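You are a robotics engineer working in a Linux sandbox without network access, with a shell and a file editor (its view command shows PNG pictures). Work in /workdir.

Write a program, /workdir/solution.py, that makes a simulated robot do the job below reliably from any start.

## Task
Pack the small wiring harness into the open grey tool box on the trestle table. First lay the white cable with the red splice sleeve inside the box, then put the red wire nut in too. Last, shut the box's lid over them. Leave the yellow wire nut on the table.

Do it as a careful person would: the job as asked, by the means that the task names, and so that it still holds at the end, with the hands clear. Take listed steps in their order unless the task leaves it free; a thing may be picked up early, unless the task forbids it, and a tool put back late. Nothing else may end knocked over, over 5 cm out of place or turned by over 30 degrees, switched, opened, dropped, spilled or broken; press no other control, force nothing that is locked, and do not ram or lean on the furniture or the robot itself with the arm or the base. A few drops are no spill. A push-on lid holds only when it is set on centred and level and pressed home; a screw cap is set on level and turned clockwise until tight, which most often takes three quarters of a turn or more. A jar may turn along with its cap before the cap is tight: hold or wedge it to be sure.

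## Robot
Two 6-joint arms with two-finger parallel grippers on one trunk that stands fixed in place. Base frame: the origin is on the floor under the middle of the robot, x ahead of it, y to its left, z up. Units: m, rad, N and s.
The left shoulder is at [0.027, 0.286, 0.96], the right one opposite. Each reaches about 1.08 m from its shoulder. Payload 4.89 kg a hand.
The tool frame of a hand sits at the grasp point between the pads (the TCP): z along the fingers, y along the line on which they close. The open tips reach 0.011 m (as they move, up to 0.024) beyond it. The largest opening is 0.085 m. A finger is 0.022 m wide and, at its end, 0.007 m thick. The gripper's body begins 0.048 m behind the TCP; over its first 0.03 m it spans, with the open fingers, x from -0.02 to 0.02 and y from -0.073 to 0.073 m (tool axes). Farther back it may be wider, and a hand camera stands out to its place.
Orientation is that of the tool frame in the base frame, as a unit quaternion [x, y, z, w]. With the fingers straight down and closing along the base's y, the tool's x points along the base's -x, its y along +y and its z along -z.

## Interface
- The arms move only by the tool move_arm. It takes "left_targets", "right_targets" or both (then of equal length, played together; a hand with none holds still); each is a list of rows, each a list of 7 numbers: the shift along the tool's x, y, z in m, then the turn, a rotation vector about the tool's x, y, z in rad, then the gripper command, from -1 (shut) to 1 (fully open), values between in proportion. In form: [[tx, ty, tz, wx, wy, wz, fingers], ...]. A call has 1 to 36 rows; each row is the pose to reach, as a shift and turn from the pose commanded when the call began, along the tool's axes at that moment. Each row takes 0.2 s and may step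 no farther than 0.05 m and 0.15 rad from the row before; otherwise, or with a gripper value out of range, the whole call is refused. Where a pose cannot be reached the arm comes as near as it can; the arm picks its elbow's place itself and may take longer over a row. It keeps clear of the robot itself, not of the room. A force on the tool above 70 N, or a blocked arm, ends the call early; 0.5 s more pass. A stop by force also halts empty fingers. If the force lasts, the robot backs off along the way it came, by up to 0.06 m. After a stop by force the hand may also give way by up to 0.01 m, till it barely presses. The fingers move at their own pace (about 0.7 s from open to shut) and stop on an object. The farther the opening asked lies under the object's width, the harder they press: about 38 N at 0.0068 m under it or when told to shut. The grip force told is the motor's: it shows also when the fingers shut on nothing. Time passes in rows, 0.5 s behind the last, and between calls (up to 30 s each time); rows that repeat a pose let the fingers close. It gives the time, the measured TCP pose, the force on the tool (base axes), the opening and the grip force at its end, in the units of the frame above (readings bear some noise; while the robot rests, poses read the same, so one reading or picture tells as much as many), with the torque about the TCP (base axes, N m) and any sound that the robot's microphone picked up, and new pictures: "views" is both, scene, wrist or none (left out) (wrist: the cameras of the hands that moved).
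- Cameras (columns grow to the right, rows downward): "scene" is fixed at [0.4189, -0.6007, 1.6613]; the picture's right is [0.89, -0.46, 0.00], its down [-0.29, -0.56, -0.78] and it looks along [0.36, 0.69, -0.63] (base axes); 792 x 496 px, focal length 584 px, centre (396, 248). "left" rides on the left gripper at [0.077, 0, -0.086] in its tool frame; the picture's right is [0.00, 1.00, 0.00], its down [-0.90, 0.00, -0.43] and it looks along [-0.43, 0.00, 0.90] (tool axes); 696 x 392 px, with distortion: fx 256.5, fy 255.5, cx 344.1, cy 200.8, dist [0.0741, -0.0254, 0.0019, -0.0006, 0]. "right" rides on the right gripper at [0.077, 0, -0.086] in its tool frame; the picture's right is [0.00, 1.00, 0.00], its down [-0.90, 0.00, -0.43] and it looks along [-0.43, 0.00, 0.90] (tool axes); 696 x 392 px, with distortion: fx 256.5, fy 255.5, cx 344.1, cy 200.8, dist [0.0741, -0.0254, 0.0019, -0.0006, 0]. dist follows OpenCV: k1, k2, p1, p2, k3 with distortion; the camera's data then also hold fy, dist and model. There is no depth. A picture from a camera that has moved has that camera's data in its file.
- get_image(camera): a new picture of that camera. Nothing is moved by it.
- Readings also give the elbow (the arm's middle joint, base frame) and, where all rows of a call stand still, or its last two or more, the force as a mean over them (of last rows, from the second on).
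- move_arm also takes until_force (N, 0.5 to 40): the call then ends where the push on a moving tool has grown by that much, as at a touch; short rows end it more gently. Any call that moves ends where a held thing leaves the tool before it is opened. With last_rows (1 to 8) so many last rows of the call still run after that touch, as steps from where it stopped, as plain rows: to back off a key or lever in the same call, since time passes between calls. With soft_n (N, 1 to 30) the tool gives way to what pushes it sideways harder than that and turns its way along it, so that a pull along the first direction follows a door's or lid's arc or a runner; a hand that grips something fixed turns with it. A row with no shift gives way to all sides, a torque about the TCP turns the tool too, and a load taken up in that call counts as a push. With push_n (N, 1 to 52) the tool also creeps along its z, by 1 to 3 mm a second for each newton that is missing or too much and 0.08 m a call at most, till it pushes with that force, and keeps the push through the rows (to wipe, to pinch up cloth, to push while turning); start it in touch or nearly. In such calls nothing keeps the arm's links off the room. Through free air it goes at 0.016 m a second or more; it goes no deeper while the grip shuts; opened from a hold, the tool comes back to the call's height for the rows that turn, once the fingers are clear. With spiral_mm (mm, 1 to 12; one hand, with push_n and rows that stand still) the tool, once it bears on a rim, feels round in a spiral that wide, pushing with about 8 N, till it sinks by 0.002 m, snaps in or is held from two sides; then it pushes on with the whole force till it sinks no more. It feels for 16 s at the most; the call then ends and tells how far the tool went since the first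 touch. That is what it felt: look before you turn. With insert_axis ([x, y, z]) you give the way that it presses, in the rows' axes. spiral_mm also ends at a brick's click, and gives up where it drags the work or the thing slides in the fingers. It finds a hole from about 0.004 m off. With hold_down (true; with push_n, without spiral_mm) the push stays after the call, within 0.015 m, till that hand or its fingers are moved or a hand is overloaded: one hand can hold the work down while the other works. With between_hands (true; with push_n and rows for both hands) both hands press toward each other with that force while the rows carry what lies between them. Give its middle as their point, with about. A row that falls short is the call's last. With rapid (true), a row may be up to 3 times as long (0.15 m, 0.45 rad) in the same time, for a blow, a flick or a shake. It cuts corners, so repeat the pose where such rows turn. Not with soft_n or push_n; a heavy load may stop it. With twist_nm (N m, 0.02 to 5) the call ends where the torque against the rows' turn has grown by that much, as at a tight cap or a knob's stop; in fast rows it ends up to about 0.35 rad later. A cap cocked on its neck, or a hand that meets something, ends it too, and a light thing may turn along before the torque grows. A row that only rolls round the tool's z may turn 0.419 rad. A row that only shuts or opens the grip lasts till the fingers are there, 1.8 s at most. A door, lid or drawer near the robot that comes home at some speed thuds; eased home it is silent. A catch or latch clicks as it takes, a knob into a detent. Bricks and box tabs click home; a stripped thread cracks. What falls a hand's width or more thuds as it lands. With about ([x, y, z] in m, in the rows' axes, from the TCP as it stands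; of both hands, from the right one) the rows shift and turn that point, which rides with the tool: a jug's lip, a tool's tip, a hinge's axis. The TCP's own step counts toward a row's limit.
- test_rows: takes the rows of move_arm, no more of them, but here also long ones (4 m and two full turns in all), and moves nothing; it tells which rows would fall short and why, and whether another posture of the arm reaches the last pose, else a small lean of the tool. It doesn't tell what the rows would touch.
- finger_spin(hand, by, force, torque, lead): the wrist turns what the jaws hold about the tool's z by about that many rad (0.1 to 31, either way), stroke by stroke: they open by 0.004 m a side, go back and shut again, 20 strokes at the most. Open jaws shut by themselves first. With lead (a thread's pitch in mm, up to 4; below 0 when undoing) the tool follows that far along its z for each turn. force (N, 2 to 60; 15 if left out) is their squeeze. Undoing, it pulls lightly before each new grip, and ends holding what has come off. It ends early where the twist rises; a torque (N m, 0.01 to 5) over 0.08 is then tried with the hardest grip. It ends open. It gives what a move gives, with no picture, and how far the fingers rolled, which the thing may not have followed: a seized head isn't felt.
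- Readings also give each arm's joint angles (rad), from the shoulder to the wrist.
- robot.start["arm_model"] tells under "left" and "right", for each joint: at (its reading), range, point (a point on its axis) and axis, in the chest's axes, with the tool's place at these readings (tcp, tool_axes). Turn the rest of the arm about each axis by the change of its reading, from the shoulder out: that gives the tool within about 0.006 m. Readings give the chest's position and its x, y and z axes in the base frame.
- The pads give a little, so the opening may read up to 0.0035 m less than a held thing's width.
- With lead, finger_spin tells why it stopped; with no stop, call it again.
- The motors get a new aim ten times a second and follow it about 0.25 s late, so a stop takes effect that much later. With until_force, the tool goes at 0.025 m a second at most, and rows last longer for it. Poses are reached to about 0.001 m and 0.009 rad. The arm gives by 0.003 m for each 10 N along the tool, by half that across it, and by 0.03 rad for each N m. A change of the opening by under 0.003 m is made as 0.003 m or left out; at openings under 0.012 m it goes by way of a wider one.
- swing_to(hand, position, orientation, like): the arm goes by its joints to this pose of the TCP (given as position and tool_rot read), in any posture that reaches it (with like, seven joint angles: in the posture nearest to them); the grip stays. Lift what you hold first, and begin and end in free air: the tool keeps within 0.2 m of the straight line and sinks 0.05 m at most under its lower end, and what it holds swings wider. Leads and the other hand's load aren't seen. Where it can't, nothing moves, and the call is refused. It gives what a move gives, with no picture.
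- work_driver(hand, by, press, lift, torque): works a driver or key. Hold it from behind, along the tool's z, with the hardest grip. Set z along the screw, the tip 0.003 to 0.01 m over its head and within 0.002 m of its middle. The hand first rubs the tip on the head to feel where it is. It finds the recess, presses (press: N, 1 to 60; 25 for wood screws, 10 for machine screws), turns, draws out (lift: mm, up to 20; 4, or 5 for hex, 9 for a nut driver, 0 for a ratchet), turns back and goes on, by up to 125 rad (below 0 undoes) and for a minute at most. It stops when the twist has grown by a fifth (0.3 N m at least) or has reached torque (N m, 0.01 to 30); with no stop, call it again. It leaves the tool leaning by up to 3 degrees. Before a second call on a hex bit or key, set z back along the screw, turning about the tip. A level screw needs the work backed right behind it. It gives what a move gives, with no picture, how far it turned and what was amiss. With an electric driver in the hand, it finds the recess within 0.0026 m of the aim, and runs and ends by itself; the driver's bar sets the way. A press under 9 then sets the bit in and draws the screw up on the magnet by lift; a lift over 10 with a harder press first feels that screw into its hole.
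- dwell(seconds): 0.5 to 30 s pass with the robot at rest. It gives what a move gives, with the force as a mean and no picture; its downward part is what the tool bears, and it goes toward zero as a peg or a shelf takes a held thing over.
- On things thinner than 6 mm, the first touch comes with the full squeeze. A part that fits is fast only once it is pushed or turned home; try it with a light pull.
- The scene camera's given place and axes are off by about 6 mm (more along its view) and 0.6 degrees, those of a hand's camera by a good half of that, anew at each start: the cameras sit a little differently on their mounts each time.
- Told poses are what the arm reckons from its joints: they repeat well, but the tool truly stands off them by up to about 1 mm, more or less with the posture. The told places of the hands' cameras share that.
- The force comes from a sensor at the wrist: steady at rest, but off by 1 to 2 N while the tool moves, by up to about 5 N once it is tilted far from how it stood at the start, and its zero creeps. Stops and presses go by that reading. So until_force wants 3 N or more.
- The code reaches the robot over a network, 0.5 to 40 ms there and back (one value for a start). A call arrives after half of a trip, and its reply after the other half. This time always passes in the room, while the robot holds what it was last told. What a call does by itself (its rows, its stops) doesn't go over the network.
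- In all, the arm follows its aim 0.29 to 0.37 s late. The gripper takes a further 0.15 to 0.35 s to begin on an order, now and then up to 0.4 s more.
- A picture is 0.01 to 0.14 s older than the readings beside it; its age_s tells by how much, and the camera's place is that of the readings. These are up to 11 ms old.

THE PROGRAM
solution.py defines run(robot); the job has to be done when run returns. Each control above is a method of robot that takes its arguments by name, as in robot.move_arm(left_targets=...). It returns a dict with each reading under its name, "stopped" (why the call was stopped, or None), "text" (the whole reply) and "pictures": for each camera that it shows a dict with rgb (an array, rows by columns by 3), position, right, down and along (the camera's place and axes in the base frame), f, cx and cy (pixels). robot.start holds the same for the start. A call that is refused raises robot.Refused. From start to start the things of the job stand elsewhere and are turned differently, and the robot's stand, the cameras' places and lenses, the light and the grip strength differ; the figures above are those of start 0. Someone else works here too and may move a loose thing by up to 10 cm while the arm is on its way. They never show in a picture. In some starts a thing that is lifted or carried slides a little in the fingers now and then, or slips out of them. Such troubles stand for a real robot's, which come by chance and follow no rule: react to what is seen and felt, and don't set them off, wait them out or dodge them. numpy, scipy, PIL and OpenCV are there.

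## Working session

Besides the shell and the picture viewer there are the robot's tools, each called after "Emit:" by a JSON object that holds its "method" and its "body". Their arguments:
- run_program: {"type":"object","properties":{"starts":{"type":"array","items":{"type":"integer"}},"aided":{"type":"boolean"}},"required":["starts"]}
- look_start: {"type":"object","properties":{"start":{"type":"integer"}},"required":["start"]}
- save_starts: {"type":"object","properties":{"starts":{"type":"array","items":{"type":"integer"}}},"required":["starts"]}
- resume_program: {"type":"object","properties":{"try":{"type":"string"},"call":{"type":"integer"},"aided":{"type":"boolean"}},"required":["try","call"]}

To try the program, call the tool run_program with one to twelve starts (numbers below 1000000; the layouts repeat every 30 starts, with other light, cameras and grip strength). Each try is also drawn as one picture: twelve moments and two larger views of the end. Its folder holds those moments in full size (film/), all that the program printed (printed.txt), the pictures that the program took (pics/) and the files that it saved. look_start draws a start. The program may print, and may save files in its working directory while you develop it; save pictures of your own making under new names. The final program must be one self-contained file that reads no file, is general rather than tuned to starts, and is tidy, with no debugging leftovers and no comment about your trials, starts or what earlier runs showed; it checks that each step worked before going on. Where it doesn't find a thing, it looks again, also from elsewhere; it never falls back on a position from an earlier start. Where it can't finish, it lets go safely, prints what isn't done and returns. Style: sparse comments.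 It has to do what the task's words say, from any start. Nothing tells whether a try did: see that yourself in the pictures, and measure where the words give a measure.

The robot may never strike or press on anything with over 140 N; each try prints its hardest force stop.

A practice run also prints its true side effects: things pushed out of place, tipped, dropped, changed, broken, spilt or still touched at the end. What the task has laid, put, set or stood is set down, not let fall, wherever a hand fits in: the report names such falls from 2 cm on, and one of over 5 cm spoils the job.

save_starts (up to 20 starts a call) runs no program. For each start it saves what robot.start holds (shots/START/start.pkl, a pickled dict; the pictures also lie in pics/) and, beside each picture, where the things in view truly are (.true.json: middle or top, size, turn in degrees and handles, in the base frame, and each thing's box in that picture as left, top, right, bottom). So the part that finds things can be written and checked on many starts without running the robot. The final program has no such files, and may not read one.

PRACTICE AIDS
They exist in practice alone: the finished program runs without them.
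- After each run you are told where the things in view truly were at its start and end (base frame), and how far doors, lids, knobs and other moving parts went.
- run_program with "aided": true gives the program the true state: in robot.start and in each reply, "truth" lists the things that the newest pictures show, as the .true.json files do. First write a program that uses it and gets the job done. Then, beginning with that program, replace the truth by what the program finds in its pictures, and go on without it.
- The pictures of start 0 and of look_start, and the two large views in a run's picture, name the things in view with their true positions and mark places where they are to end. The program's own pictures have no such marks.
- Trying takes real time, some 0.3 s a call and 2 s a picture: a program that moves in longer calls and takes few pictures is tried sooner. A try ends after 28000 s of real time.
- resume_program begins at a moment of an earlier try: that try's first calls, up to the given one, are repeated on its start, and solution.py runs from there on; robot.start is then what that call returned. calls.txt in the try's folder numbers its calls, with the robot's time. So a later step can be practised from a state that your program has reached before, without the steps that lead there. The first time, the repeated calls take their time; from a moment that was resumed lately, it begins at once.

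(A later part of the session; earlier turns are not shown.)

```bash
cd /workdir && cat build.sh && wc -l src/*.py && cat src/a_head.py src/b_box.py src/c_view.py src/d_arm.py
```

```text
#!/bin/sh
cd /workdir
if [ "$1" = final ]; then cat src/*.py > solution.py; else cat src/*.py dev/trace.py > solution.py; fi
if [ "$1" = hook ]; then echo "DROPS = $2" >> solution.py; cat dev/hook.py >> solution.py; fi
python3 -c "import ast;ast.parse(open('solution.py').read())" && wc -l solution.py
   57 src/a_head.py
   68 src/b_box.py
  121 src/c_view.py
  146 src/d_arm.py
  205 src/e_plan.py
  100 src/f_findbox.py
  191 src/g_findred.py
  343 src/h_job.py
 1231 total
"""Pack the sleeved cable and the red wire nut into the tool box, then shut its lid."""
import itertools
from collections import namedtuple

import cv2
import numpy as np
from scipy import ndimage, optimize, spatial
from scipy.spatial.transform import Rotation

UP = np.array([0.0, 0.0, 1.0])
TABLE = 0.775
CLUTTER = 0.15  # height allowed for things on the table that have not been measured
SIDEWAYS = 0.58  # how far to a side an arm may go in order to look
FULL_GAP = 0.085
CAMERA = np.array([0.077, 0.0, -0.086])
CAMERA_PITCH = np.arcsin(0.43)
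STEREO = 0.04 * np.array([[1, 0, 0], [0, 1, 0], [-1, 0, 0], [0, -1, 0]])


class Failed(Exception):
    pass


def unit(v):
    v = np.asarray(v, float)
    return v / np.maximum(np.linalg.norm(v, axis=-1, keepdims=True), 1e-12)


def dot(a, b):
    return (a * b).sum(-1)


def heading(angle):
    angle = np.asarray(angle, float)
    return np.stack([np.cos(angle), np.sin(angle), np.zeros_like(angle)], -1)


def frame(z, x):
    z, x = np.broadcast_arrays(unit(z), x)
    x = unit(x - z * dot(x, z)[..., None])
    return np.stack([x, np.cross(z, x), z], -1)


def turn(vector):
    return Rotation.from_rotvec(vector).as_matrix()


def grid(*axes):
    return [a.ravel() for a in np.meshgrid(*axes, indexing="ij")]


def slab(points, low, high):
    """Signed distance to an axis-aligned block."""
    d = np.maximum(np.asarray(low) - points, points - np.asarray(high))
    return np.linalg.norm(np.maximum(d, 0), axis=-1) + np.minimum(d.max(-1), 0)


class Box:
    """The tool box: x along its length, y toward the hinge, z up from the table."""

    LENGTH, WIDTH, HEIGHT, FLOOR = 0.2, 0.101, 0.123, 0.004
    HINGE = np.array([0.0, 0.106, 0.124])
    LID_REACH, LID_DEPTH, OPEN = 0.208, 0.0555, np.radians(105)

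    def __init__(self, x, y, yaw):
        self.pose = np.array([x, y, yaw])
        self.origin = np.array([x, y, TABLE])
        self.axes = turn([0, 0, yaw])

    def world(self, points):
        return self.origin + np.asarray(points, float) @ self.axes.T

    def local(self, points):
        return (np.asarray(points, float) - self.origin) @ self.axes

    @staticmethod
    def lid_axes(angle):
        """Columns: along the hinge, out from the hinge, out of the lid's top."""
        c, s = np.cos(angle), np.sin(angle)
        return np.array([[1, 0, 0], [0, -c, s], [0, s, c]])

    def on_lid(self, points, angle):
        return self.world(self.HINGE + np.asarray(points, float) @ self.lid_axes(angle).T)

    def floor(self):
        x, y = grid(np.arange(-0.15, 0.151, 0.025), np.arange(-0.045, 0.046, 0.015))
        return self.world(np.column_stack([x, y, np.full(len(x), self.FLOOR)]))

    def apart(self, other):
        """How far a corner lies from the same corner of another box, at the most."""
        corners = np.column_stack(grid([-self.LENGTH, self.LENGTH], [-self.WIDTH, self.WIDTH], [0]))
        return np.linalg.norm(self.world(corners) - other.world(corners), axis=1).max()

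    def holds(self, point):
        x, y, z = self.local(point)
        return abs(x) < self.LENGTH and abs(y) < self.WIDTH and z < self.HEIGHT

    def body_distance(self, points):
        p = self.local(points)
        outer = slab(p, [-self.LENGTH, -self.WIDTH - 0.01, -1], [self.LENGTH, self.WIDTH + 0.006, self.HEIGHT])
        inner = slab(p, [0.007 - self.LENGTH, 0.006 - self.WIDTH, -1], [self.LENGTH - 0.007, self.WIDTH - 0.006, 1])
        return np.maximum(outer, -inner)

    def lid_distance(self, points, angle):
        p = (self.local(points) - self.HINGE) @ self.lid_axes(angle)
        shell = slab(p, [-0.203, -0.003, -0.003], [0.203, self.LID_REACH + 0.003, self.LID_DEPTH])
        latches = slab(p, [-0.15, self.LID_REACH, -0.012], [0.15, self.LID_REACH + 0.012, 0.026])
        handle = slab(p, [-0.085, 0.09, 0], [0.085, 0.125, 0.088])
        return np.minimum(shell, np.minimum(latches, handle))

    def distance(self, points):
        return np.minimum(self.body_distance(points), self.lid_distance(points, self.OPEN))

    def hides(self, points, eye):
        """Whether the body or the lid, taken as solid, stands between the points and an eye."""
        def crossed(a, b, low, high):
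            ends = (np.array([low, high])[:, None] - a) / np.where(np.abs(b - a) < 1e-9, 1e-9, b - a)
            return np.maximum(ends.min(0).max(-1), 0) < np.minimum(ends.max(0).min(-1), 1)

        a, b, axes = self.local(points), self.local(eye), self.lid_axes(self.OPEN)
        x, y = self.LENGTH - 0.005, self.WIDTH - 0.005
        return crossed(a, b, [-x, -y, 0], [x, y, self.HEIGHT - 0.002]) | crossed(
            (a - self.HINGE) @ axes, (b - self.HINGE) @ axes, [-x, 0.004, 0.002], [x, self.LID_REACH - 0.005, self.LID_DEPTH - 0.005])


class View:
    """A picture without its lens distortion, with the hand that took it masked out."""

    def __init__(self, picture, arm=None):
        self.eye = np.array(picture["position"], float)
        self.axes = np.array([picture["right"], picture["down"], picture["along"]], float)
        self.K = np.array([[picture["f"], 0, picture["cx"]], [0, picture.get("fy", picture["f"]), picture["cy"]], [0, 0, 1]])
        self.rgb = np.asarray(picture["rgb"], np.float32)
        self.height, self.width = self.rgb.shape[:2]
        clear = np.ones((self.height, self.width), np.uint8)
        if "dist" in picture:
            maps = cv2.initUndistortRectifyMap(self.K, np.array(picture["dist"], float), None, self.K,
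                                               (self.width, self.height), cv2.CV_32FC1)
            self.rgb = np.clip(cv2.remap(self.rgb, *maps, cv2.INTER_CUBIC, borderMode=cv2.BORDER_REPLICATE), 0, 255)
            clear = cv2.remap(clear, *maps, cv2.INTER_NEAREST)
        if arm:
            self.hide_hand(clear, arm)
        self.clear = cv2.erode(clear, np.ones((7, 7), np.uint8), borderValue=0) > 0
        self.log = np.log(blur(self.rgb, 0.7) + 6)
        self.tensors = {}

    def hide_hand(self, clear, arm):
        tip, half = tip_reach(arm.gap), arm.gap / 2
        for s in (-1, 1):
            finger = ((-0.016, 0.016), (s * (half - 0.005), s * (half + 0.014)), (tip + 0.005, tip - 0.04))
            links = ((-0.022, 0.022), (s * max(0, half - 0.014), s * 0.078), (tip - 0.034, -0.07))
            for block in (finger, links, ((-0.025, 0.025), (0, s * 0.04), (-0.055, -0.07))):
                corners = arm.p + np.array(list(itertools.product(*block))) @ arm.R.T
                local = (corners - self.eye) @ self.axes.T
                local[:, 2] = np.maximum(local[:, 2], 0.004)
                pixels = (local / local[:, 2:]) @ self.K[:2].T
                cv2.fillConvexPoly(clear, cv2.convexHull(pixels.astype(np.int32)), 0)

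    def project(self, points):
        local = (np.asarray(points) - self.eye) @ (self.K @ self.axes).T
        return np.where(local[..., 2:] > 0.02, local[..., :2] / np.maximum(local[..., 2:], 0.02), -1e4)

    def ray(self, pixels):
        pixels = np.asarray(pixels, float)
        return unit(np.concatenate([pixels, np.ones_like(pixels[..., :1])], -1) @ np.linalg.inv(self.K @ self.axes).T)

    def at_height(self, pixels, z):
        ray = self.ray(pixels)
        return self.eye + ray * ((z - self.eye[2]) / np.minimum(ray[..., 2], -1e-3))[..., None]

    def scale(self, point):
        """Metres per pixel at a point."""
        return float((point - self.eye) @ self.axes[2]) / self.K[0, 0]

    def index(self, pixels):
        """Rows and columns for pixels; those outside fall on the masked border."""
        return (np.clip(pixels[..., 1] + 0.5, 0, self.height - 1).astype(int),
                np.clip(pixels[..., 0] + 0.5, 0, self.width - 1).astype(int))

    def sees(self, points):
        return self.clear[self.index(self.project(points))]

    def edges(self, sigma):
        """Products of the picture's relative gradients (xx, xy, yy) at a scale."""
        if sigma not in self.tensors:
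            image = np.log(blur(self.rgb, sigma) + 15)
            dx, dy = (cv2.Sobel(image, cv2.CV_32F, *d, scale=sigma / 8) for d in ((1, 0), (0, 1)))
            self.tensors[sigma] = np.dstack([(dx * dx).mean(-1), (dx * dy).mean(-1), (dy * dy).mean(-1)])
        return self.tensors[sigma]

    def colours(self, points):
        return self.log[self.index(self.project(points))]

    def plane(self, origin, right, down):
        """The homography from a grid in space to the picture."""
        return self.K @ self.axes @ np.stack([right, down, origin - self.eye], 1)


def warp(image, homography, size):
    return cv2.warpPerspective(image, homography, size, flags=cv2.INTER_LINEAR | cv2.WARP_INVERSE_MAP)


def blur(image, sigma):
    return cv2.GaussianBlur(image, (0, 0), sigma)


def relief(views, centre, radius=0.17, cell=0.0012):
    """Points on the edges of what stands around a place, by plane-sweep stereo."""
    count = int(2 * radius / cell)
    size, eye = (count, count), views[0].eye
    corner = np.array([centre[0] - radius, centre[1] - radius, TABLE])
    heights = np.arange(-0.012, CLUTTER + 0.012, 0.003)

    def sweep(view, image, height):
        share = 1 - height / (eye[2] - TABLE)
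        return warp(image, view.plane(eye + (corner - eye) * share, [cell * share, 0, 0], [0, cell * share, 0]), size)

    details = []
    for view in views:
        level = np.median(sweep(view, view.rgb, 0)[sweep(view, view.clear.astype(np.float32), 0) > 0.99])
        image = np.log(blur(view.rgb, 0.8) / level + 0.3)
        details.append(np.dstack([image - blur(image, 2.5), view.clear.astype(np.float32)]))
    first = sweep(views[0], details[0], 0)
    energy = blur((first[..., :3] ** 2).sum(-1), 2.0) + 1e-5
    some, every = [], []
    for height in heights:
        others = [sweep(view, detail, height) for view, detail in zip(views[1:], details[1:])]
        errors = np.array([np.where(other[..., 3] > 0.99, blur(((other - first)[..., :3] ** 2).sum(-1), 2.0) / energy, np.nan)
                           for other in others])
        some.append(np.nan_to_num(np.fmin(errors[:2], errors[2:]), nan=9).mean(0))
        every.append(np.nan_to_num(errors).max(0))
    some, every, level = np.array(some), np.array(every), heights < 0.007
    # A mark on the table matches in every view; a raised edge may be hidden from one of two opposite views.
    flat = every[level].min(0) < np.maximum(1.2 * every[~level].min(0), 0.2).clip(max=0.55)
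    costs = (some + 0.05 * every)[~level]
    image = sweep(views[0], blur(views[0].rgb, 1.0), 0)
    slopes = [cv2.Sobel(image * 16, cv2.CV_32F, *d).astype(np.int16) for d in ((1, 0), (0, 1))]
    steepness = np.hypot(*np.float32(slopes)).max(-1)
    edges = (cv2.Canny(*slopes, 40, 80, L2gradient=True) > 0) & (steepness > 0.4 * ndimage.maximum_filter(steepness, 11))
    raised = edges & (first[..., 3] > 0.99) & (costs.min(0) < 0.4) & ~flat
    rows, columns = np.nonzero(raised)
    share = 1 - heights[~level][costs.argmin(0)[raised]] / (eye[2] - TABLE)
    points = eye + (corner + cell * np.stack([columns, rows, 0 * rows], 1) - eye) * share[:, None]
    return points[spatial.cKDTree(points).query_ball_point(points, 0.01, return_length=True) >= 10]


def tip_reach(gap):
    """How far the finger tips stand beyond the TCP."""
    return 0.011 + 0.013 * np.sqrt(max(0.0, 1 - (gap / FULL_GAP) ** 2))


def lowest_tip(R, gap):
    """How far the lowest corner of the finger tips lies under the TCP."""
    return np.abs(R[..., 2, :]) @ [0.011, gap / 2 + 0.007, tip_reach(0)]


def finger_tips(p, R, gap):
    middle = p + tip_reach(gap) * R[..., 2]
    return np.stack([middle + s * gap / 2 * R[..., 1] for s in (-1, 1)], -2)


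def hand_balls(gap):
    """Balls (x, y, z, radius) in the tool frame that cover the hand."""
    tip, half = tip_reach(gap), gap / 2
    balls = []
    for s in (-1, 1):
        for x in (-0.007, 0.007):
            balls += [(x, s * (half + 0.0035), tip - 0.0045, 0.0045), (x, s * (half + 0.0035), tip - 0.013, 0.0045),
                      (x * 0.7, s * (half + 0.007), tip - 0.024, 0.007), (x * 0.7, s * (half + 0.008), tip - 0.036, 0.008)]
        balls += [(0, s * (half + 0.012), tip - 0.048, 0.015)]
    for s in (-1, 1):
        balls += [(0, s * (0.034 + 0.55 * half), tip - 0.066, 0.017), (0, s * (0.046 + 0.2 * half), -0.076, 0.021),
                  (0, s * (0.5 * half + 0.008), tip - 0.072, 0.021), (0, s * 0.034, -0.088, 0.022)]
    balls += [(0, 0, -0.1, 0.04), (0, 0, -0.125, 0.044), (-0.042, 0, -0.11, 0.031)]
    balls += [(0.083, 0, -0.097, 0.028), (0.055, 0, -0.12, 0.018)]
    balls += [(0, 0, z, 0.046) for z in (-0.16, -0.195, -0.23, -0.262)]
    return np.array(balls)


class Arm:
    """One arm: its kinematics, and its moves along paths of poses."""

    def __init__(self, robot, name):
        self.robot, self.name = robot, name
        model, chest = robot.start["arm_model"][name], np.array(robot.start["chest position"])
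        points, axes = np.array(model["point"]) + chest, np.array(model["axis"])
        self.side = 1.0 if name == "left" else -1.0
        self.base = np.array([points[0, 0], points[0, 1], points[1, 2]])
        self.upper = np.linalg.norm(np.cross(points[3] - points[1], axes[1]))
        self.fore = np.linalg.norm(np.cross(points[4] - points[3], axes[1]))
        self.offset = abs((points[5] - points[0]) @ axes[1])
        self.link = abs((points[6] - points[5]) @ axes[5])
        self.length = abs((model["tcp"] + chest - points[5]) @ axes[6])
        self.limits = np.delete(np.array(model["range"]), 2, 0)
        self.opening = FULL_GAP
        self.read(robot.start)

    def read(self, reply):
        self.p = np.array(reply[self.name + "_position"])
        self.R = Rotation.from_quat(reply[self.name + "_tool_rot"]).as_matrix()
        self.gap = reply[self.name + "_finger_gap"]

    def wrist(self, p, z):
        """The wrist's centre, the arm's bearing, the elbow's axis and the fifth joint's axis."""
        centre = p - self.length * z
        d = centre - self.base
        aside = np.arcsin(np.minimum(self.offset / np.hypot(d[..., 0], d[..., 1]), 1))
        bearing = np.arctan2(d[..., 1], d[..., 0]) + self.side * aside
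        across = heading(bearing + np.pi / 2)
        return centre, bearing, across, unit(np.cross(z, across))

    def solve(self, p, R):
        """Joint angles for poses, and the places of the elbow, the forearm's end and the wrist."""
        z, y = R[..., 2], R[..., 1]
        centre, bearing, across, fifth = self.wrist(p, z)
        ahead, knee = heading(bearing), centre - self.link * fifth
        r, h = dot(knee - self.base, ahead), knee[..., 2] - self.base[2]
        cosine = (r * r + h * h - self.upper ** 2 - self.fore ** 2) / (2 * self.upper * self.fore)
        bend = np.arccos(np.clip(cosine, -1, 1))
        lift = np.arctan2(r, h) - np.arctan2(self.fore * np.sin(bend), self.upper + self.fore * np.cos(bend))
        pitch = (np.arctan2(fifth[..., 2], dot(fifth, ahead)) + lift + bend + 1.4) % (2 * np.pi) - 1.4
        swing = np.arccos(np.clip(-self.side * dot(z, across), -1, 1))
        zero = np.cross(fifth, z)
        roll = self.side * np.arctan2(-dot(np.cross(zero, y), z), dot(zero, y))
        joints = np.stack([-self.side * bearing, lift, bend, pitch, swing, roll], -1)
        elbow = self.base + self.upper * (np.sin(lift)[..., None] * ahead + np.cos(lift)[..., None] * UP)
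        return joints, (elbow, knee + self.side * self.offset * across, knee, centre)

    def reaches(self, p, R):
        joints = self.solve(p, R)[0]
        inside = (joints > self.limits[:, 0] + 0.06) & (joints < self.limits[:, 1] - 0.06)
        return inside.all(-1) & (joints[..., 2] > 0.25) & (np.sin(joints[..., 4]) > 0.35)

    def balls(self, p, R, hand):
        """Centres and radii of balls that cover the hand, the wrist and the forearm."""
        elbow, end, knee, centre = self.solve(p, R)[1]
        links = [(elbow, end, np.linspace(0, 1, 10), 0.05), (end, knee, (-0.15, 0.3, 0.7, 1.15), 0.05),
                 (knee, centre, (-0.2, 0.5), 0.05)]
        centres = [a + t * (b - a) for a, b, shares, _ in links for t in shares]
        radii = [radius for _, _, shares, radius in links for _ in shares]
        held = p[..., None, :] + hand[:, :3] @ np.swapaxes(R, -1, -2)
        return np.concatenate([held, np.stack(centres, -2)], -2), np.r_[hand[:, 3], radii]

    def between(self, start, end, shares):
        """Poses on a straight line; the last joint turns evenly, so it never passes its stop."""
        (p0, R0), (p1, R1), t = start, end, np.asarray(shares)[:, None]
        p, z = p0 + t * (p1 - p0), unit(R0[:, 2] + t * (R1[:, 2] - R0[:, 2]))
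        roll0, roll1 = self.solve(p0, R0)[0][5], self.solve(p1, R1)[0][5]
        roll = self.side * (roll0 + t * (roll1 - roll0))
        zero = np.cross(self.wrist(p, z)[3], z)
        y = zero * np.cos(roll) - np.cross(z, zero) * np.sin(roll)
        return p, np.stack([np.cross(y, z), y, z], -1)

    def trace(self, poses, step, ease=False):
        """Poses along a path, at most `step` metres and three times as many radians apart."""
        places, turns = [], []
        for start, end in zip(poses, poses[1:]):
            R = self.between(start, end, np.linspace(0, 1, 9))[1]
            angle = 8 * Rotation.from_matrix(np.swapaxes(R[:-1], 1, 2) @ R[1:]).magnitude().max()
            count = int(max(np.linalg.norm(end[0] - start[0]), angle / 3) / step) + 1
            steps = np.r_[0.2, 0.6, np.ones(count - 1), 0.6, 0.2] if ease and count > 1 else np.ones(count)
            p, R = self.between(start, end, np.cumsum(steps) / steps.sum())
            places.append(p)
            turns.append(R)
        return np.concatenate(places), np.concatenate(turns)

    def send(self, rows, **options):
        fingers = 2 * self.opening / FULL_GAP - 1
        rows = [[*map(float, row), float(fingers)] for row in rows]
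        reply = self.robot.move_arm(**{self.name + "_targets": rows}, views="none", **options)
        self.read(reply)
        return reply["stopped"]

    def move(self, *poses, step=0.04, ease=True, **options):
        """Follow the poses from where the hand is; returns why it stopped short, if it did."""
        places, turns = self.trace([(self.p, self.R), *poses], step, ease)
        for part in np.array_split(np.arange(len(places)), (len(places) + 35) // 36):
            shifts = (places[part] - self.p) @ self.R
            rolls = Rotation.from_matrix(self.R.T @ turns[part]).as_rotvec()
            stopped = self.send(np.hstack([shifts, rolls]), **options)
            if stopped:
                return stopped
        return None

    def shift(self, vector, **options):
        return self.move((self.p + vector, self.R), **options)

    def grip(self, opening):
        self.opening = opening
        return self.send(np.zeros((5, 6)))
```

```bash
cd /workdir && cat src/e_plan.py
```

```text
Seat = namedtuple("Seat", "cost arm p R centre axis")
Hold = namedtuple("Hold", "cost arm grasp hand")


def cramped(room, plenty):
    """The cost of having less than plenty of room."""
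    return np.maximum(plenty - room, 0) ** 2 / plenty * 1.5


class Planner:
    """Knows what stands where, and finds poses and paths that keep clear of it."""

    def __init__(self):
        self.box = None
        self.tried = []  # where the finger tips were at earlier grasps
        self.random = np.random.default_rng(0)

    def clearance(self, arm, p, R, hand, floor=CLUTTER):
        """Least distance from the arm to the box and to a level above the table; -1 out of reach."""
        centres, radii = arm.balls(p, R, hand)
        room = centres[..., 2] - TABLE - floor
        if self.box:
            over = (np.abs(self.box.local(centres)[..., :2]) < [Box.LENGTH, Box.WIDTH]).all(-1)
            room = np.minimum(np.where(over, 1, room), self.box.distance(centres))
        return np.where(arm.reaches(p, R), (room - radii).min(-1), -1)

    def route(self, arm, goal, hand, floor=CLUTTER, margin=0.02):
        """The shortest clear path to a pose that is found by way of up to two other poses."""
        start = (arm.p, arm.R)
        ends = [float(self.clearance(arm, *pose, hand, floor)) for pose in (start, goal)]

        def clear(poses):
            p, R = arm.trace(poses, 0.012)
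            near = [room + 0.2 * np.linalg.norm(p - pose[0], axis=1) - 0.003 for room, pose in zip(ends, (start, goal))]
            return (self.clearance(arm, p, R, hand, floor) > np.clip(np.minimum(*near), -0.5, margin)).all()

        def length(poses):
            places = np.array([pose[0] for pose in poses])
            return np.linalg.norm(np.diff(places, axis=0) * [1, 1, 2], axis=1).sum()

        if clear([start, goal]):
            return [goal]
        for count, spread in ((1, 0.08), (2, 0.1), (2, 0.2), (3, 0.25)):
            paths = []
            for _ in range(250):
                p, R = arm.between(start, goal, np.sort(np.clip(self.random.uniform(-0.3, 1.3, count), 0, 1)))
                offsets = self.random.normal(0, spread, (count, 3)) * [1, 1, 0.6]
                offsets[:, 2] = np.abs(offsets[:, 2])
                paths.append([start, *zip(p + offsets, R), goal])
            for path in sorted(paths, key=length):
                p, R = (np.array(part) for part in zip(*path[1:-1]))
                if (self.clearance(arm, p, R, hand, floor) > margin).all() and clear(path):
                    return path[1:]
        return None

    def viewpoints(self, arm, target, hand, higher=0.0):
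        """Poses from which the hand's camera looks down on a target, the best first."""
        height, slant, bearing, roll, raised = grid(
            higher + np.array([0.31, 0.35, 0.41]), np.radians([0, 10, 20, 30, 42]), np.radians(np.arange(0, 360, 45)),
            np.radians(np.arange(0, 360, 20)), np.radians([0, 12]))
        eye = np.r_[target[:2], TABLE] + height[:, None] * (UP + np.tan(slant)[:, None] * heading(bearing))
        R = frame(target - eye, heading(roll)) @ turn(np.outer(CAMERA_PITCH - raised, [0, 1, 0]))
        p = eye - R @ CAMERA
        centres, radii = arm.balls(p, R, hand)
        fit = (np.abs(centres[..., 1]) + radii).max(1) < SIDEWAYS
        for shift in STEREO:
            keep = np.flatnonzero(fit)
            fit[keep] = self.clearance(arm, p[keep] + shift, R[keep], hand) > 0.02
        sight = eye[:, None] + np.linspace(0, 0.9, 30)[:, None] * (target - eye)[:, None]
        fit &= self.box.distance(sight).min(1) > 0.004
        effort = np.abs(arm.solve(p, R)[0][:, 5] - arm.solve(arm.p, arm.R)[0][5])
        cost = 2 * slant + 4 * height + 0.06 * effort + 0.5 * np.arccos(-R[:, 2, 2])
        return [(p[i], R[i]) for i in np.argsort(cost) if fit[i]]

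    @staticmethod
    def above(p, R):
        """Where the hand, drawn back along its fingers from a low pose, has cleared the clutter."""
        return p + R[..., 2] * ((TABLE + CLUTTER + 0.05 - p[..., 2]) / R[..., 2, 2])[..., None]

    def room(self, arm, p, R, hand, tops=(), shares=(0, 0.03, 0.07, 0.14, 0.25, 0.45, 0.7, 1)):
        """Clearance on the way down to low poses: to the box, the table and columns under the points `tops`."""
        way = p + np.array(shares)[:, None, None] * (self.above(p, R) - p)
        centres, radii = arm.balls(way, np.broadcast_to(R, (len(way), *R.shape)), hand)
        large = radii > 0.0125
        room = np.minimum(self.box.distance(centres), np.where(large, centres[..., 2] - TABLE, 1)) - radii
        if len(tops):
            columns = np.concatenate([tops - drop * UP for drop in np.arange(0, CLUTTER, 0.004)])
            columns = np.unique(np.round(columns[columns[:, 2] > TABLE] / 0.0015), axis=0) * 0.0015
            near = spatial.cKDTree(columns).query(centres, distance_upper_bound=0.08)[0] - radii
            room = np.minimum(room, np.where(large & (near > 0), 0.6 * near, near))
        return room.min((0, 2))

    def grasps(self, arm, target):
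        """Grasps that can be approached along the fingers: (cost, position, orientation), the best first."""
        item, long = target.item, target.item.half_length > 0
        yaw, pitch, tilt, aside = grid(
            target.bearing + np.radians(np.arange(0, 360, 180 if long else 15)), np.radians([0, -10, 10, -20, 20, -30, 30, -42, 42]),
            np.radians([0, -10, 10, -20, 20] if target.standing else [0]), [0, -0.02, 0.02] if long else [0, -0.004, 0.004])
        R = frame(-UP, heading(yaw)) @ turn(np.outer(pitch, [0, 1, 0])) @ turn(np.outer(tilt, [1, 0, 0]))
        p = target.centre + aside[:, None] * R[..., 0]
        p = p + R[..., 2] * ((target.ground + 0.002 + lowest_tip(R, item.opening) - p[:, 2]) / R[:, 2, 2])[:, None]
        keep = np.flatnonzero(arm.reaches(p, R) & arm.reaches(self.above(p, R), R))
        room = np.full(len(p), -1.0)
        room[keep] = self.room(arm, p[keep], R[keep], hand_balls(item.opening), target.clutter)
        cost = (0.012 * np.abs(pitch) + 0.02 * (1 + len(self.tried)) * np.abs(tilt) + 0.002 * (aside != 0) + cramped(room, 0.012)
                + 0.003 * np.sin(yaw - target.bearing) ** 2 + 0.0004 * np.abs(arm.solve(p, R)[0][:, 5]))
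        for tip in self.tried:
            cost += 0.005 * np.exp(-((finger_tips(p, R, item.opening) - tip) ** 2).sum(-1) / 0.008 ** 2).sum(-1)
        return [(cost[i], p[i], R[i]) for i in np.argsort(cost) if room[i] > -0.004]

    def rakes(self, arm, target):
        """Strokes on which the shut fingers draw an item out into the open: (start, end, orientation), the best first."""
        clutter = target.clutter[self.box.distance(target.clutter) > 0.015]

        def free(points):
            level = np.linalg.norm((points[..., None, :] - clutter)[..., :2], axis=-1)
            return np.minimum(self.box.distance(points), level.min(-1, initial=0.1))

        long = target.item.half_length > 0
        ways = heading(target.bearing + np.radians([90, 270] if long else np.arange(0, 360, 45)))
        gains = free(target.centre + 0.05 * ways) - free(target.centre)
        way, lean, pitch, roll, behind, along = grid(
            np.flatnonzero(gains > 0.01), np.radians([0, 15, 25, 35, 45]), np.radians([0, -20, 20]),
            np.radians(np.arange(0, 360, 45)), [0.022, 0.016, 0.011], [0, -0.07, 0.07] if long else [0])
        away = ways[way]
        fingers = np.tan(pitch)[:, None] * np.cross(UP, away) - np.tan(lean)[:, None] * away - UP
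        R = frame(fingers, heading(target.bearing + roll))
        start = target.centre + np.outer(along, target.axis) - behind[:, None] * away - tip_reach(0) * R[..., 2]
        start[:, 2] = target.ground + 0.002 + lowest_tip(R, 0)
        end = start + (behind[:, None] + 0.04) * away
        hook = behind - 0.011 * np.abs(dot(R[..., 0], away)) - 0.007 * np.abs(dot(R[..., 1], away))
        fit = (hook > 0.003) & arm.reaches(start, R) & arm.reaches(end, R) & arm.reaches(self.above(start, R), R)
        room = np.full(len(R), -1.0)
        room[fit] = np.min([self.room(arm, p[fit], R[fit], hand_balls(0), clutter) for p in (start, end)], 0)
        cost = (0.015 * lean + 0.01 * np.abs(pitch) + 0.1 * np.abs(along) - gains[way]
                + cramped(room, 0.005) + cramped(hook, 0.012))
        return [(start[i], end[i], R[i]) for i in np.argsort(cost) if room[i] > -0.008]

    def seats(self, arm, target, grasp, hand, site):
        """Poses that set a held item down on one of a site's spots, the cheapest first."""
        item, (spots, tops) = target.item, site
        square = self.box.pose[2] - target.bearing
        swings = np.add.outer([0, 180], [0, -15, 15, -30, 30]).ravel() if item.half_length else np.arange(0, 360, 30)
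        spot, swing, roll, pitch = grid(
            np.arange(len(spots)), square + np.radians(swings), np.radians([0, -9, 9, -18, 18]),
            np.radians([0] if item.half_length else [0, -12, 12, -24, 24]))
        centre = spots[spot] + item.mark * UP
        turns = turn(np.outer(swing, UP)) @ turn(np.outer(roll, target.axis) + np.outer(pitch, np.cross(UP, target.axis)))
        # The jaws square the item to themselves, so it is upright when they close along a level line.
        closing = grasp[1][:, 1]
        level = turn(np.cross(closing, unit(closing * [1, 1, 0])))
        p, R = centre + turns @ level @ (grasp[0] - target.centre), turns @ level @ grasp[1]
        p[:, 2] = np.maximum(p[:, 2], spots[spot, 2] + 0.002 + lowest_tip(R, item.opening))
        effort = np.abs(arm.solve(p, R)[0][:, 5] - arm.solve(*grasp)[0][5])
        cost = 0.0006 * effort + 0.025 * np.hypot(roll, pitch) + 0.004 * np.linalg.norm(p - grasp[0], axis=1)
        keep = np.flatnonzero(arm.reaches(p, R) & arm.reaches(self.above(p, R), R) & (R[:, 2, 2] < -0.7))
        rough = self.room(arm, p[keep], R[keep], hand[hand[:, 3] > 0.011], tops, shares=[0])
        keep = keep[np.argsort(cost[keep] + cramped(rough, 0.025))[:400]]
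        room = self.room(arm, p[keep], R[keep], hand, tops)
        cost[keep] += cramped(room, 0.025)
        best = sorted(keep[room > 0.003], key=cost.item)
        return [Seat(cost[i], arm, p[i], R[i], centre[i], turns[i] @ target.axis) for i in best]

    def handling(self, arm, target, site):
        """The grasp that is best together with its seat, or None."""
        item, best, leans = target.item, None, []
        line = item.line(target.centre, target.axis)
        for cost, p, R in self.grasps(arm, target):
            if len(leans) >= (9 if item.half_length else 4) or best and best.cost < cost + 0.003:
                break
            if all(np.linalg.norm(R[2] - lean) > 0.1 for lean in leans):
                leans.append(R[2])
                load = np.column_stack([(line - p) @ R, np.full(len(line), 0.012)])
                hand = np.vstack([hand_balls(item.opening), load])
                seats = self.seats(arm, target, (p, R), hand, site)
                if seats and (not best or cost + seats[0].cost < best.cost):
                    best = Hold(cost + seats[0].cost, arm, (p, R), hand)
        return best

    def lid_sweeps(self, arm):
        """Paths on which the shut fingers tip the lid from behind and follow it down: (cost, poses), the best first."""
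        box, hand = self.box, hand_balls(0)
        along, first, last, roll = grid(np.arange(-0.15, 0.151, 0.05), np.radians([0, 8, 16, 22, 28, 34, 40]), np.radians([0, 15]),
                                        np.radians(np.arange(0, 360, 15)))
        room, poses = np.ones(len(along)), []
        for angle, behind in [(Box.OPEN, 0.025)] + [(angle, 0) for angle in np.linspace(Box.OPEN, np.radians(10), 14)]:
            _, out, normal = (box.axes @ box.lid_axes(angle)).T
            corner = box.on_lid(np.outer(along, [1, 0, 0]) + [0, Box.LID_REACH, Box.LID_DEPTH + behind], angle)
            lean = last + (first - last) * np.clip((angle - 0.2) / 1.2, 0, 1)
            z = unit(np.tan(lean)[:, None] * unit((corner - arm.base) * [1, 1, 0]) - UP)
            inward = np.where((z @ normal > 0)[:, None], z, -out)
            tip = corner + 0.027 * inward + 0.01 * unit(normal - (inward @ normal)[:, None] * inward)
            p, R = tip - tip_reach(0) * z, frame(z, heading(roll))
            centres, radii = arm.balls(p, R, hand)
            near = np.minimum(box.lid_distance(centres, angle), box.body_distance(centres)) - radii
            room = np.minimum(room, np.where(arm.reaches(p, R), near[:, radii > 0.016].min(1), -1))
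            poses.append((p, R))
        entry = poses[0][0] - 0.08 * poses[0][1][..., 2], poses[0][1]
        seat = poses[-1][0] - 0.06 * UP, poses[-1][1]
        rolls = np.array([arm.solve(*pose)[0][:, 5] for pose in [entry] + poses])
        fit = (room > 0.004) & (self.clearance(arm, *entry, hand) > 0.008) & arm.reaches(*seat) & (np.abs(np.diff(rolls, axis=0)) < 1).all(0)
        cost = 0.1 * np.abs(along) + 0.01 * first + 0.04 * last + 0.001 * np.abs(rolls[0]) - np.minimum(room, 0.02)
        return [(cost[i], [(p[i], R[i]) for p, R in [entry] + poses]) for i in np.argsort(cost) if fit[i]]
```

```bash
cd /workdir && cat src/h_job.py
```

```text
class Job:
    def __init__(self, robot):
        self.robot, self.plan = robot, Planner()
        self.arms = [Arm(robot, name) for name in ("left", "right")]
        self.seen = {Cable: [], Nut: []}  # picture by picture, the rated places where an item may be
        self.packed = np.zeros((0, 3))  # points over what lies in the box
        self.first_views, self.scene_error = [], np.zeros(3)
        self.vacated = self.held = None

    def look(self, arm=None):
        camera = arm.name if arm else "scene"
        view = View(self.robot.get_image(camera=camera)["pictures"][camera], arm)
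        if not arm:
            view.eye -= self.scene_error
        if self.plan.box:
            self.note(view)
        return view

    def note(self, view):
        for item, seen in self.seen.items():
            seen.append([(rating, place) for rating, place, _ in sightings(item, view, self.plan.box)
                         if min(np.linalg.norm((place - arm.base)[:2]) for arm in self.arms) < 1.12])

    def go(self, arm, goals, hand):
        """Move to the first of the poses to which there is a clear path; returns that pose, or None."""
        for goal in goals[:8]:
            path = self.plan.route(arm, goal, hand)
            if path:
                stopped = arm.move(*path)
                return None if stopped or np.linalg.norm(arm.p - goal[0]) > 0.01 else goal
        return None

    def park(self, arm):
        rest = np.array([0.35, 0.38 * arm.side, 1.28]), frame(-UP, [-1, 0, 0])
        if np.linalg.norm(arm.p - rest[0]) > 0.02:
            self.go(arm, [rest], hand_balls(arm.gap))

    def use(self, arm):
        self.park(self.arms[arm is self.arms[0]])

    def nearest_arms(self, place):
        return self.arms if place[1] > -0.15 else self.arms[::-1]

    def find_box(self):
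        """Look from high above with each camera both ways up, from new places as long as the box is in doubt."""
        views = [View(self.robot.start["pictures"][arm.name], arm) for arm in self.arms]
        for x, y, slant in ((0.58, 0.2, 0.36), (0.66, 0.3, 0.3), (0.45, 0.15, 0.5)):
            for way, arm in itertools.product((-1, 1), self.arms):
                R = frame([slant, 0, -1], [way, 0, 0]) @ turn([0, CAMERA_PITCH, 0])
                arm.move((np.array([x, y * arm.side, 1.34]) - R @ CAMERA, R))
                views.append(self.look(arm))
            scene = self.look()
            fits = search_box(views[-4:] + [scene])
            box, score = fits[0]
            if score > max([0.24] + [rival for other, rival in fits if box.apart(other) > 0.07]) + 0.03:
                self.plan.box = box = mean_fit(views[-4:], box)
                shown = [fit for fit, _ in search_box([scene], box.origin[:2], (0.05, 0.05)) if fit.apart(box) < 0.07]
                self.scene_error = (shown + [box])[0].origin - box.origin
                self.first_views = views + [scene]
                for view in self.first_views:
                    self.note(view)
                return
        raise Failed("the tool box was not found")

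    def box_moved(self, arm):
        """Look whether the box still stands where it did, and follow it if not."""
        views, known = [self.look(arm), self.look()], self.plan.box
        nearby = known.pose + 0.003 * np.column_stack(grid(range(-5, 6), range(-5, 6), (-5, 0, 5)))
        stays = box_score(views, known, nearby, 1.0).max()
        for box, score in search_box(views, known.origin[:2], (0.14, 0.14)):
            if score > max(stays + 0.1, 0.27) and 0.035 < box.apart(known) < 0.25:
                self.packed = box.world(known.local(self.packed))
                self.plan.box = box
                return True
        return False

    def look_at(self, place, used, higher):
        """Bring a hand's camera over a place, away from the eyes used before; returns the arm and its viewpoints."""
        hand = hand_balls(FULL_GAP)
        for arm in self.nearest_arms(place):
            viewpoints = self.plan.viewpoints(arm, place, hand, higher)
            fresh = [(p, R) for p, R in viewpoints if all(np.linalg.norm((p + R @ CAMERA - eye)[:2]) > 0.04 for eye in used)]
            if fresh:
                self.use(arm)
                arm.opening = FULL_GAP
                if self.go(arm, fresh, hand):
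                    used.append(arm.p + arm.R @ CAMERA)
                    return arm, viewpoints
        return None, []

    def measure(self, item, arm, viewpoints, first, home):
        """Measure a sighting from several sides; returns the target if it proves to be the item."""
        p, R, views = arm.p, arm.R, [first.patch.view]
        for shift in STEREO:
            arm.move((p + shift, R))
            views.append(self.look(arm))
        # Seen with the hand turned about, the error of the camera's mount changes sides and cancels.
        turned = sorted(viewpoints[:600], key=lambda pose: round(max(pose[1][:, 1] @ R[:, 1], -0.4), 1))
        extra = [self.look(arm)] if self.go(arm, turned, hand_balls(FULL_GAP)) else []
        seen = list(filter(None, (best_near(item, view, self.plan.box, first.place, 0.025) for view in views + extra)))
        if len(seen) < 4:
            return None
        target = Target(item, [sighting.patch for sighting in seen], self.plan.box)
        if target.miss > 0.004 or np.mean([sighting.rating for sighting in seen]) < 0.3 or self.foreign(target, home):
            return None
        target.survey(views)
        return target

    def foreign(self, target, home):
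        """Whether a red spot is part of another thing; `home` is where the item was first found, if it has been."""
        if home is None or np.linalg.norm(target.centre - home) < 0.03:
            return abs(target.ground - TABLE) > 0.01
        there_before = sum(red_near(view, target.centre[None], 0.008)[0] for view in self.first_views) > 1
        return there_before or target.ground < TABLE - 0.03

    def likely_places(self, item):
        """Places where the item seemed to be, weighted by how many pictures agree and how new they are."""
        seen = self.seen[item]
        for age, found in enumerate(reversed(seen)):
            for rating, place in found:
                support = sum(max([r for r, other in view if np.linalg.norm(other - place) < 0.035], default=0) for view in seen)
                yield rating * np.sqrt(support) * 0.95 ** age, place

    def locate(self, item, hint, home, looks):
        """Examine the likeliest places first, then look over the table and the box from higher up."""
        sweep = [np.array([x, y, TABLE]) for x in (0.45, 0.7, 0.95) for y in (-0.4, -0.1, 0.15, 0.4)]
        sweep += list(self.plan.box.world([[-0.1, 0, 0], [0.1, 0, 0]]))
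        visited, eyes = [], []
        for _ in range(looks):
            last = visited[-1] if visited else self.arms[0].p
            options = [(0.1 - 0.03 * np.linalg.norm(place - last), place, 0.17) for place in sweep]
            options += [(weight, place, 0) for weight, place in self.likely_places(item)]
            options += [] if hint is None else [(9, hint, 0)]
            visits = [sum(np.linalg.norm((place - old)[:2]) < 0.035 for old in visited) for _, place, _ in options]
            _, place, higher = options[np.argmax([option[0] * 0.02 ** count for option, count in zip(options, visits)])]
            visited.append(place)
            arm, viewpoints = self.look_at(place, eyes, higher)
            first = arm and best_near(item, self.look(arm), self.plan.box, place, 0.045)
            target = first and not higher and self.measure(item, arm, viewpoints, first, home)
            if target:
                return target
        return None

    def site(self, relay):
        """The spots to set an item down on, and points over what lies around them."""
        return self.vacated if relay else (self.plan.box.floor(), self.packed)

    def choose_hold(self, target):
        """The best hold to bring an item into the box or, as a relay for the other hand, to where the last one lay."""
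        for relay in (False, True) if self.vacated else (False,):
            holds = []
            for arm in self.nearest_arms(target.centre):
                if all(hold.cost > 0.025 for hold in holds):
                    holds += filter(None, [self.plan.handling(arm, target, self.site(relay))])
            if holds:
                return min(holds, key=lambda hold: hold.cost), relay
        return None, False

    @staticmethod
    def lower(arm, p, R, force=6.0):
        """Approach a low pose with a guard on the force, the last centimetre slowly; returns why it stopped short."""
        slow = p + 0.012 * unit(arm.p - p)
        return (arm.move((slow, R), step=0.02, ease=False, until_force=force)
                or arm.move((p, R), step=0.0015, ease=False, until_force=4.0))

    def pick(self, target, hold, watch):
        """Grasp and lift the item, watching on the way down that it stays put; returns whether it is in the hand."""
        def gone():
            return watch and not target.shows_in(self.look(arm))

        item, arm, (p, R) = target.item, hold.arm, hold.grasp
        top = self.plan.above(p, R)
        self.use(arm)
        arm.opening = item.opening
        self.plan.tried += list(finger_tips(p, R, item.opening))
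        if not self.go(arm, [(top, R)], hand_balls(arm.gap)):
            return False
        near = p - 0.055 * R[:, 2], R
        if not (arm.move(near, step=0.02, ease=False, until_force=6.0) or gone() or self.lower(arm, p, R) or gone()):
            arm.grip(0)
            if item.fits(arm.gap):
                self.held = hold
            else:
                arm.grip(item.opening)
        arm.move((top, R), step=0.02)
        if self.held and not item.fits(arm.gap):
            self.held = None
            arm.move((top, R), step=0.02)
        return bool(self.held)

    def rake(self, target):
        """Draw an item away from what keeps the open hand from it; returns whether there was room to."""
        for arm in self.nearest_arms(target.centre):
            for start, end, R in self.plan.rakes(arm, target)[:3]:
                self.use(arm)
                arm.opening = 0
                if self.go(arm, [(self.plan.above(start, R), R)], hand_balls(0)):
                    self.lower(arm, start + 0.018 * UP, R)
                    arm.shift((start[2] - arm.p[2]) * UP, step=0.0015, ease=False, until_force=6.0)
                    arm.shift(end - start, step=0.003, ease=False, until_force=8.0)
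                    arm.move((self.plan.above(arm.p, R), R), step=0.02)
                    self.plan.tried.clear()
                    return True
        return False

    def set_down(self, arm, item, seat):
        """Lower the held item until it bears on something, and let go at the seat's level; returns whether it did."""
        top, laid = arm.p, False
        for force in (6.0, 12.0):
            self.lower(arm, seat.p + 0.002 * seat.R[:, 2], seat.R, force)
            laid = item.fits(arm.gap) and arm.p[2] < seat.p[2] + 0.012
            if laid or not item.fits(arm.gap):
                self.held = None
                arm.grip(item.opening)
                break
        arm.move((top, seat.R), step=0.02)
        return laid

    def place(self, target, hold, relay):
        """Carry the item to a seat and set it down; returns the seat, or None if the item slipped on the way."""
        item, arm = target.item, hold.arm
        for attempt in range(5):
            seats = self.plan.seats(arm, target, hold.grasp, hold.hand, self.site(relay))[attempt:]
            tops = [(self.plan.above(seat.p, seat.R), seat.R) for seat in seats]
            top = self.go(arm, tops, hold.hand)
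            if item.fits(arm.gap) and not self.box_moved(arm) and top:
                seat = next(seat for seat, other in zip(seats, tops) if other is top)
                if self.set_down(arm, item, seat):
                    return seat
            if not (self.held and item.fits(arm.gap)):
                self.held = None
                return None
        raise Failed(item.name + " could not be set down")

    def bring(self, target, inside, watch):
        """One try at getting an item into the box; returns where to look for it next, and its seat if it was set down."""
        hold, relay = self.choose_hold(target)
        awkward = not hold or hold.cost > 0.02 and (inside or len(self.plan.tried) > 2)
        if awkward and self.rake(target) or not hold or not self.pick(target, hold, watch):
            return target.centre, None
        self.plan.tried.clear()
        seat = self.place(target, hold, relay)
        if not seat:
            return np.r_[hold.arm.p[:2], TABLE], None
        if not (inside or relay):
            self.vacated = np.array([[*target.centre[:2], target.ground]]), target.clutter
        return seat.centre, seat

    def pack(self, item):
        home = hint = seat = None
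        retries = 4  # for laying down anew what has fallen into the box
        for _ in range(14):
            laid = seat and self.plan.box.holds(seat.centre)
            seen = laid and best_near(item, self.look(seat.arm), self.plan.box, hint, 0.04)
            if seen and self.plan.box.holds(seen.place):
                return self.keep_clear_of(item.line(seen.place, seat.axis))
            target = self.locate(item, hint, home, 5 if laid else 32)
            if not target and laid:
                return self.keep_clear_of(item.line(seat.centre, seat.axis))
            if not target:
                raise Failed(item.name + " was not found")
            inside = self.plan.box.holds(target.centre) and target.ground < TABLE + 0.02
            retries -= inside
            if inside and (laid or retries < 0):
                return self.keep_clear_of(item.line(target.centre, target.axis))
            # If it is found again at the same place, it was only hidden from the hand's camera.
            watch = hint is None or np.linalg.norm(target.centre - hint) > 0.005
            home = target.centre if home is None else home
            hint, seat = self.bring(target, inside, watch)
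            self.seen[item].clear()
        raise Failed(item.name + " could not be picked up")

    def keep_clear_of(self, points):
        self.packed = np.vstack([self.packed, points + 0.015 * UP])

    @staticmethod
    def lid_height(arm):
        """Feel for the lid under the finger tips; returns how far it stands above shut, or None."""
        shut = TABLE + Box.HINGE[2] + Box.LID_DEPTH + lowest_tip(arm.R, 0)
        if not arm.shift((shut - 0.012 - arm.p[2]) * UP, step=0.0015, ease=False, until_force=3.0):
            return None
        return arm.p[2] - shut

    def latch(self, arm):
        """Press the lid onto its catch, harder each time, until it stays down."""
        height = self.lid_height(arm)
        for force in (15.0, 28.0, 40.0, 52.0):
            if height is None:
                break
            arm.send(np.zeros((8, 6)), push_n=force)
            arm.shift(0.02 * UP)
            height = self.lid_height(arm)
            if height is not None and height < 0.003:
                return True
        return False

    def reach_behind_lid(self):
        """Bring the shut fingers of one hand behind the lid; returns the arm and the poses of its sweep."""
        sweeps = [(cost, poses, arm) for arm in self.arms for cost, poses in self.plan.lid_sweeps(arm)[:4]]
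        for _, poses, arm in sorted(sweeps, key=lambda sweep: sweep[0]):
            self.use(arm)
            arm.opening = 0
            if self.go(arm, poses[:1], hand_balls(0)):
                return arm, poses[1:]
        raise Failed("the lid is out of reach")

    def shut_lid(self):
        for _ in range(4):
            arm, poses = self.reach_behind_lid()
            if self.box_moved(arm):
                continue
            shut = (not arm.move(poses[0], step=0.02, until_force=6.0)
                    and not arm.move(*poses[1:], step=0.03, ease=False, until_force=20.0) and self.latch(arm))
            arm.shift(-0.07 * arm.R[:, 2])
            if shut:
                return
            self.park(arm)
        raise Failed("the lid could not be shut")

    def finish(self):
        """Put back whatever is still held, and draw the hands clear."""
        if self.held:
            arm, (p, R) = self.held.arm, self.held.grasp
            self.go(arm, [(self.plan.above(p, R), R)], self.held.hand)
            top, R = arm.p, arm.R
            self.lower(arm, top + (p[2] - top[2]) / R[2, 2] * R[:, 2], R)
            arm.grip(Item.opening)
            arm.move((top, R), step=0.02)
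        for arm in self.arms:
            self.park(arm)


def run(robot):
    job = Job(robot)
    steps = [("find the tool box", job.find_box), ("lay the cable in the box", lambda: job.pack(Cable)),
             ("put the red wire nut in", lambda: job.pack(Nut)), ("shut the lid", job.shut_lid)]
    try:
        while steps:
            steps[0][1]()
            steps.pop(0)
    except (Failed, robot.Refused) as error:
        print(f"Not done: {', '.join(name for name, _ in steps)} ({error})")
    job.finish()
```

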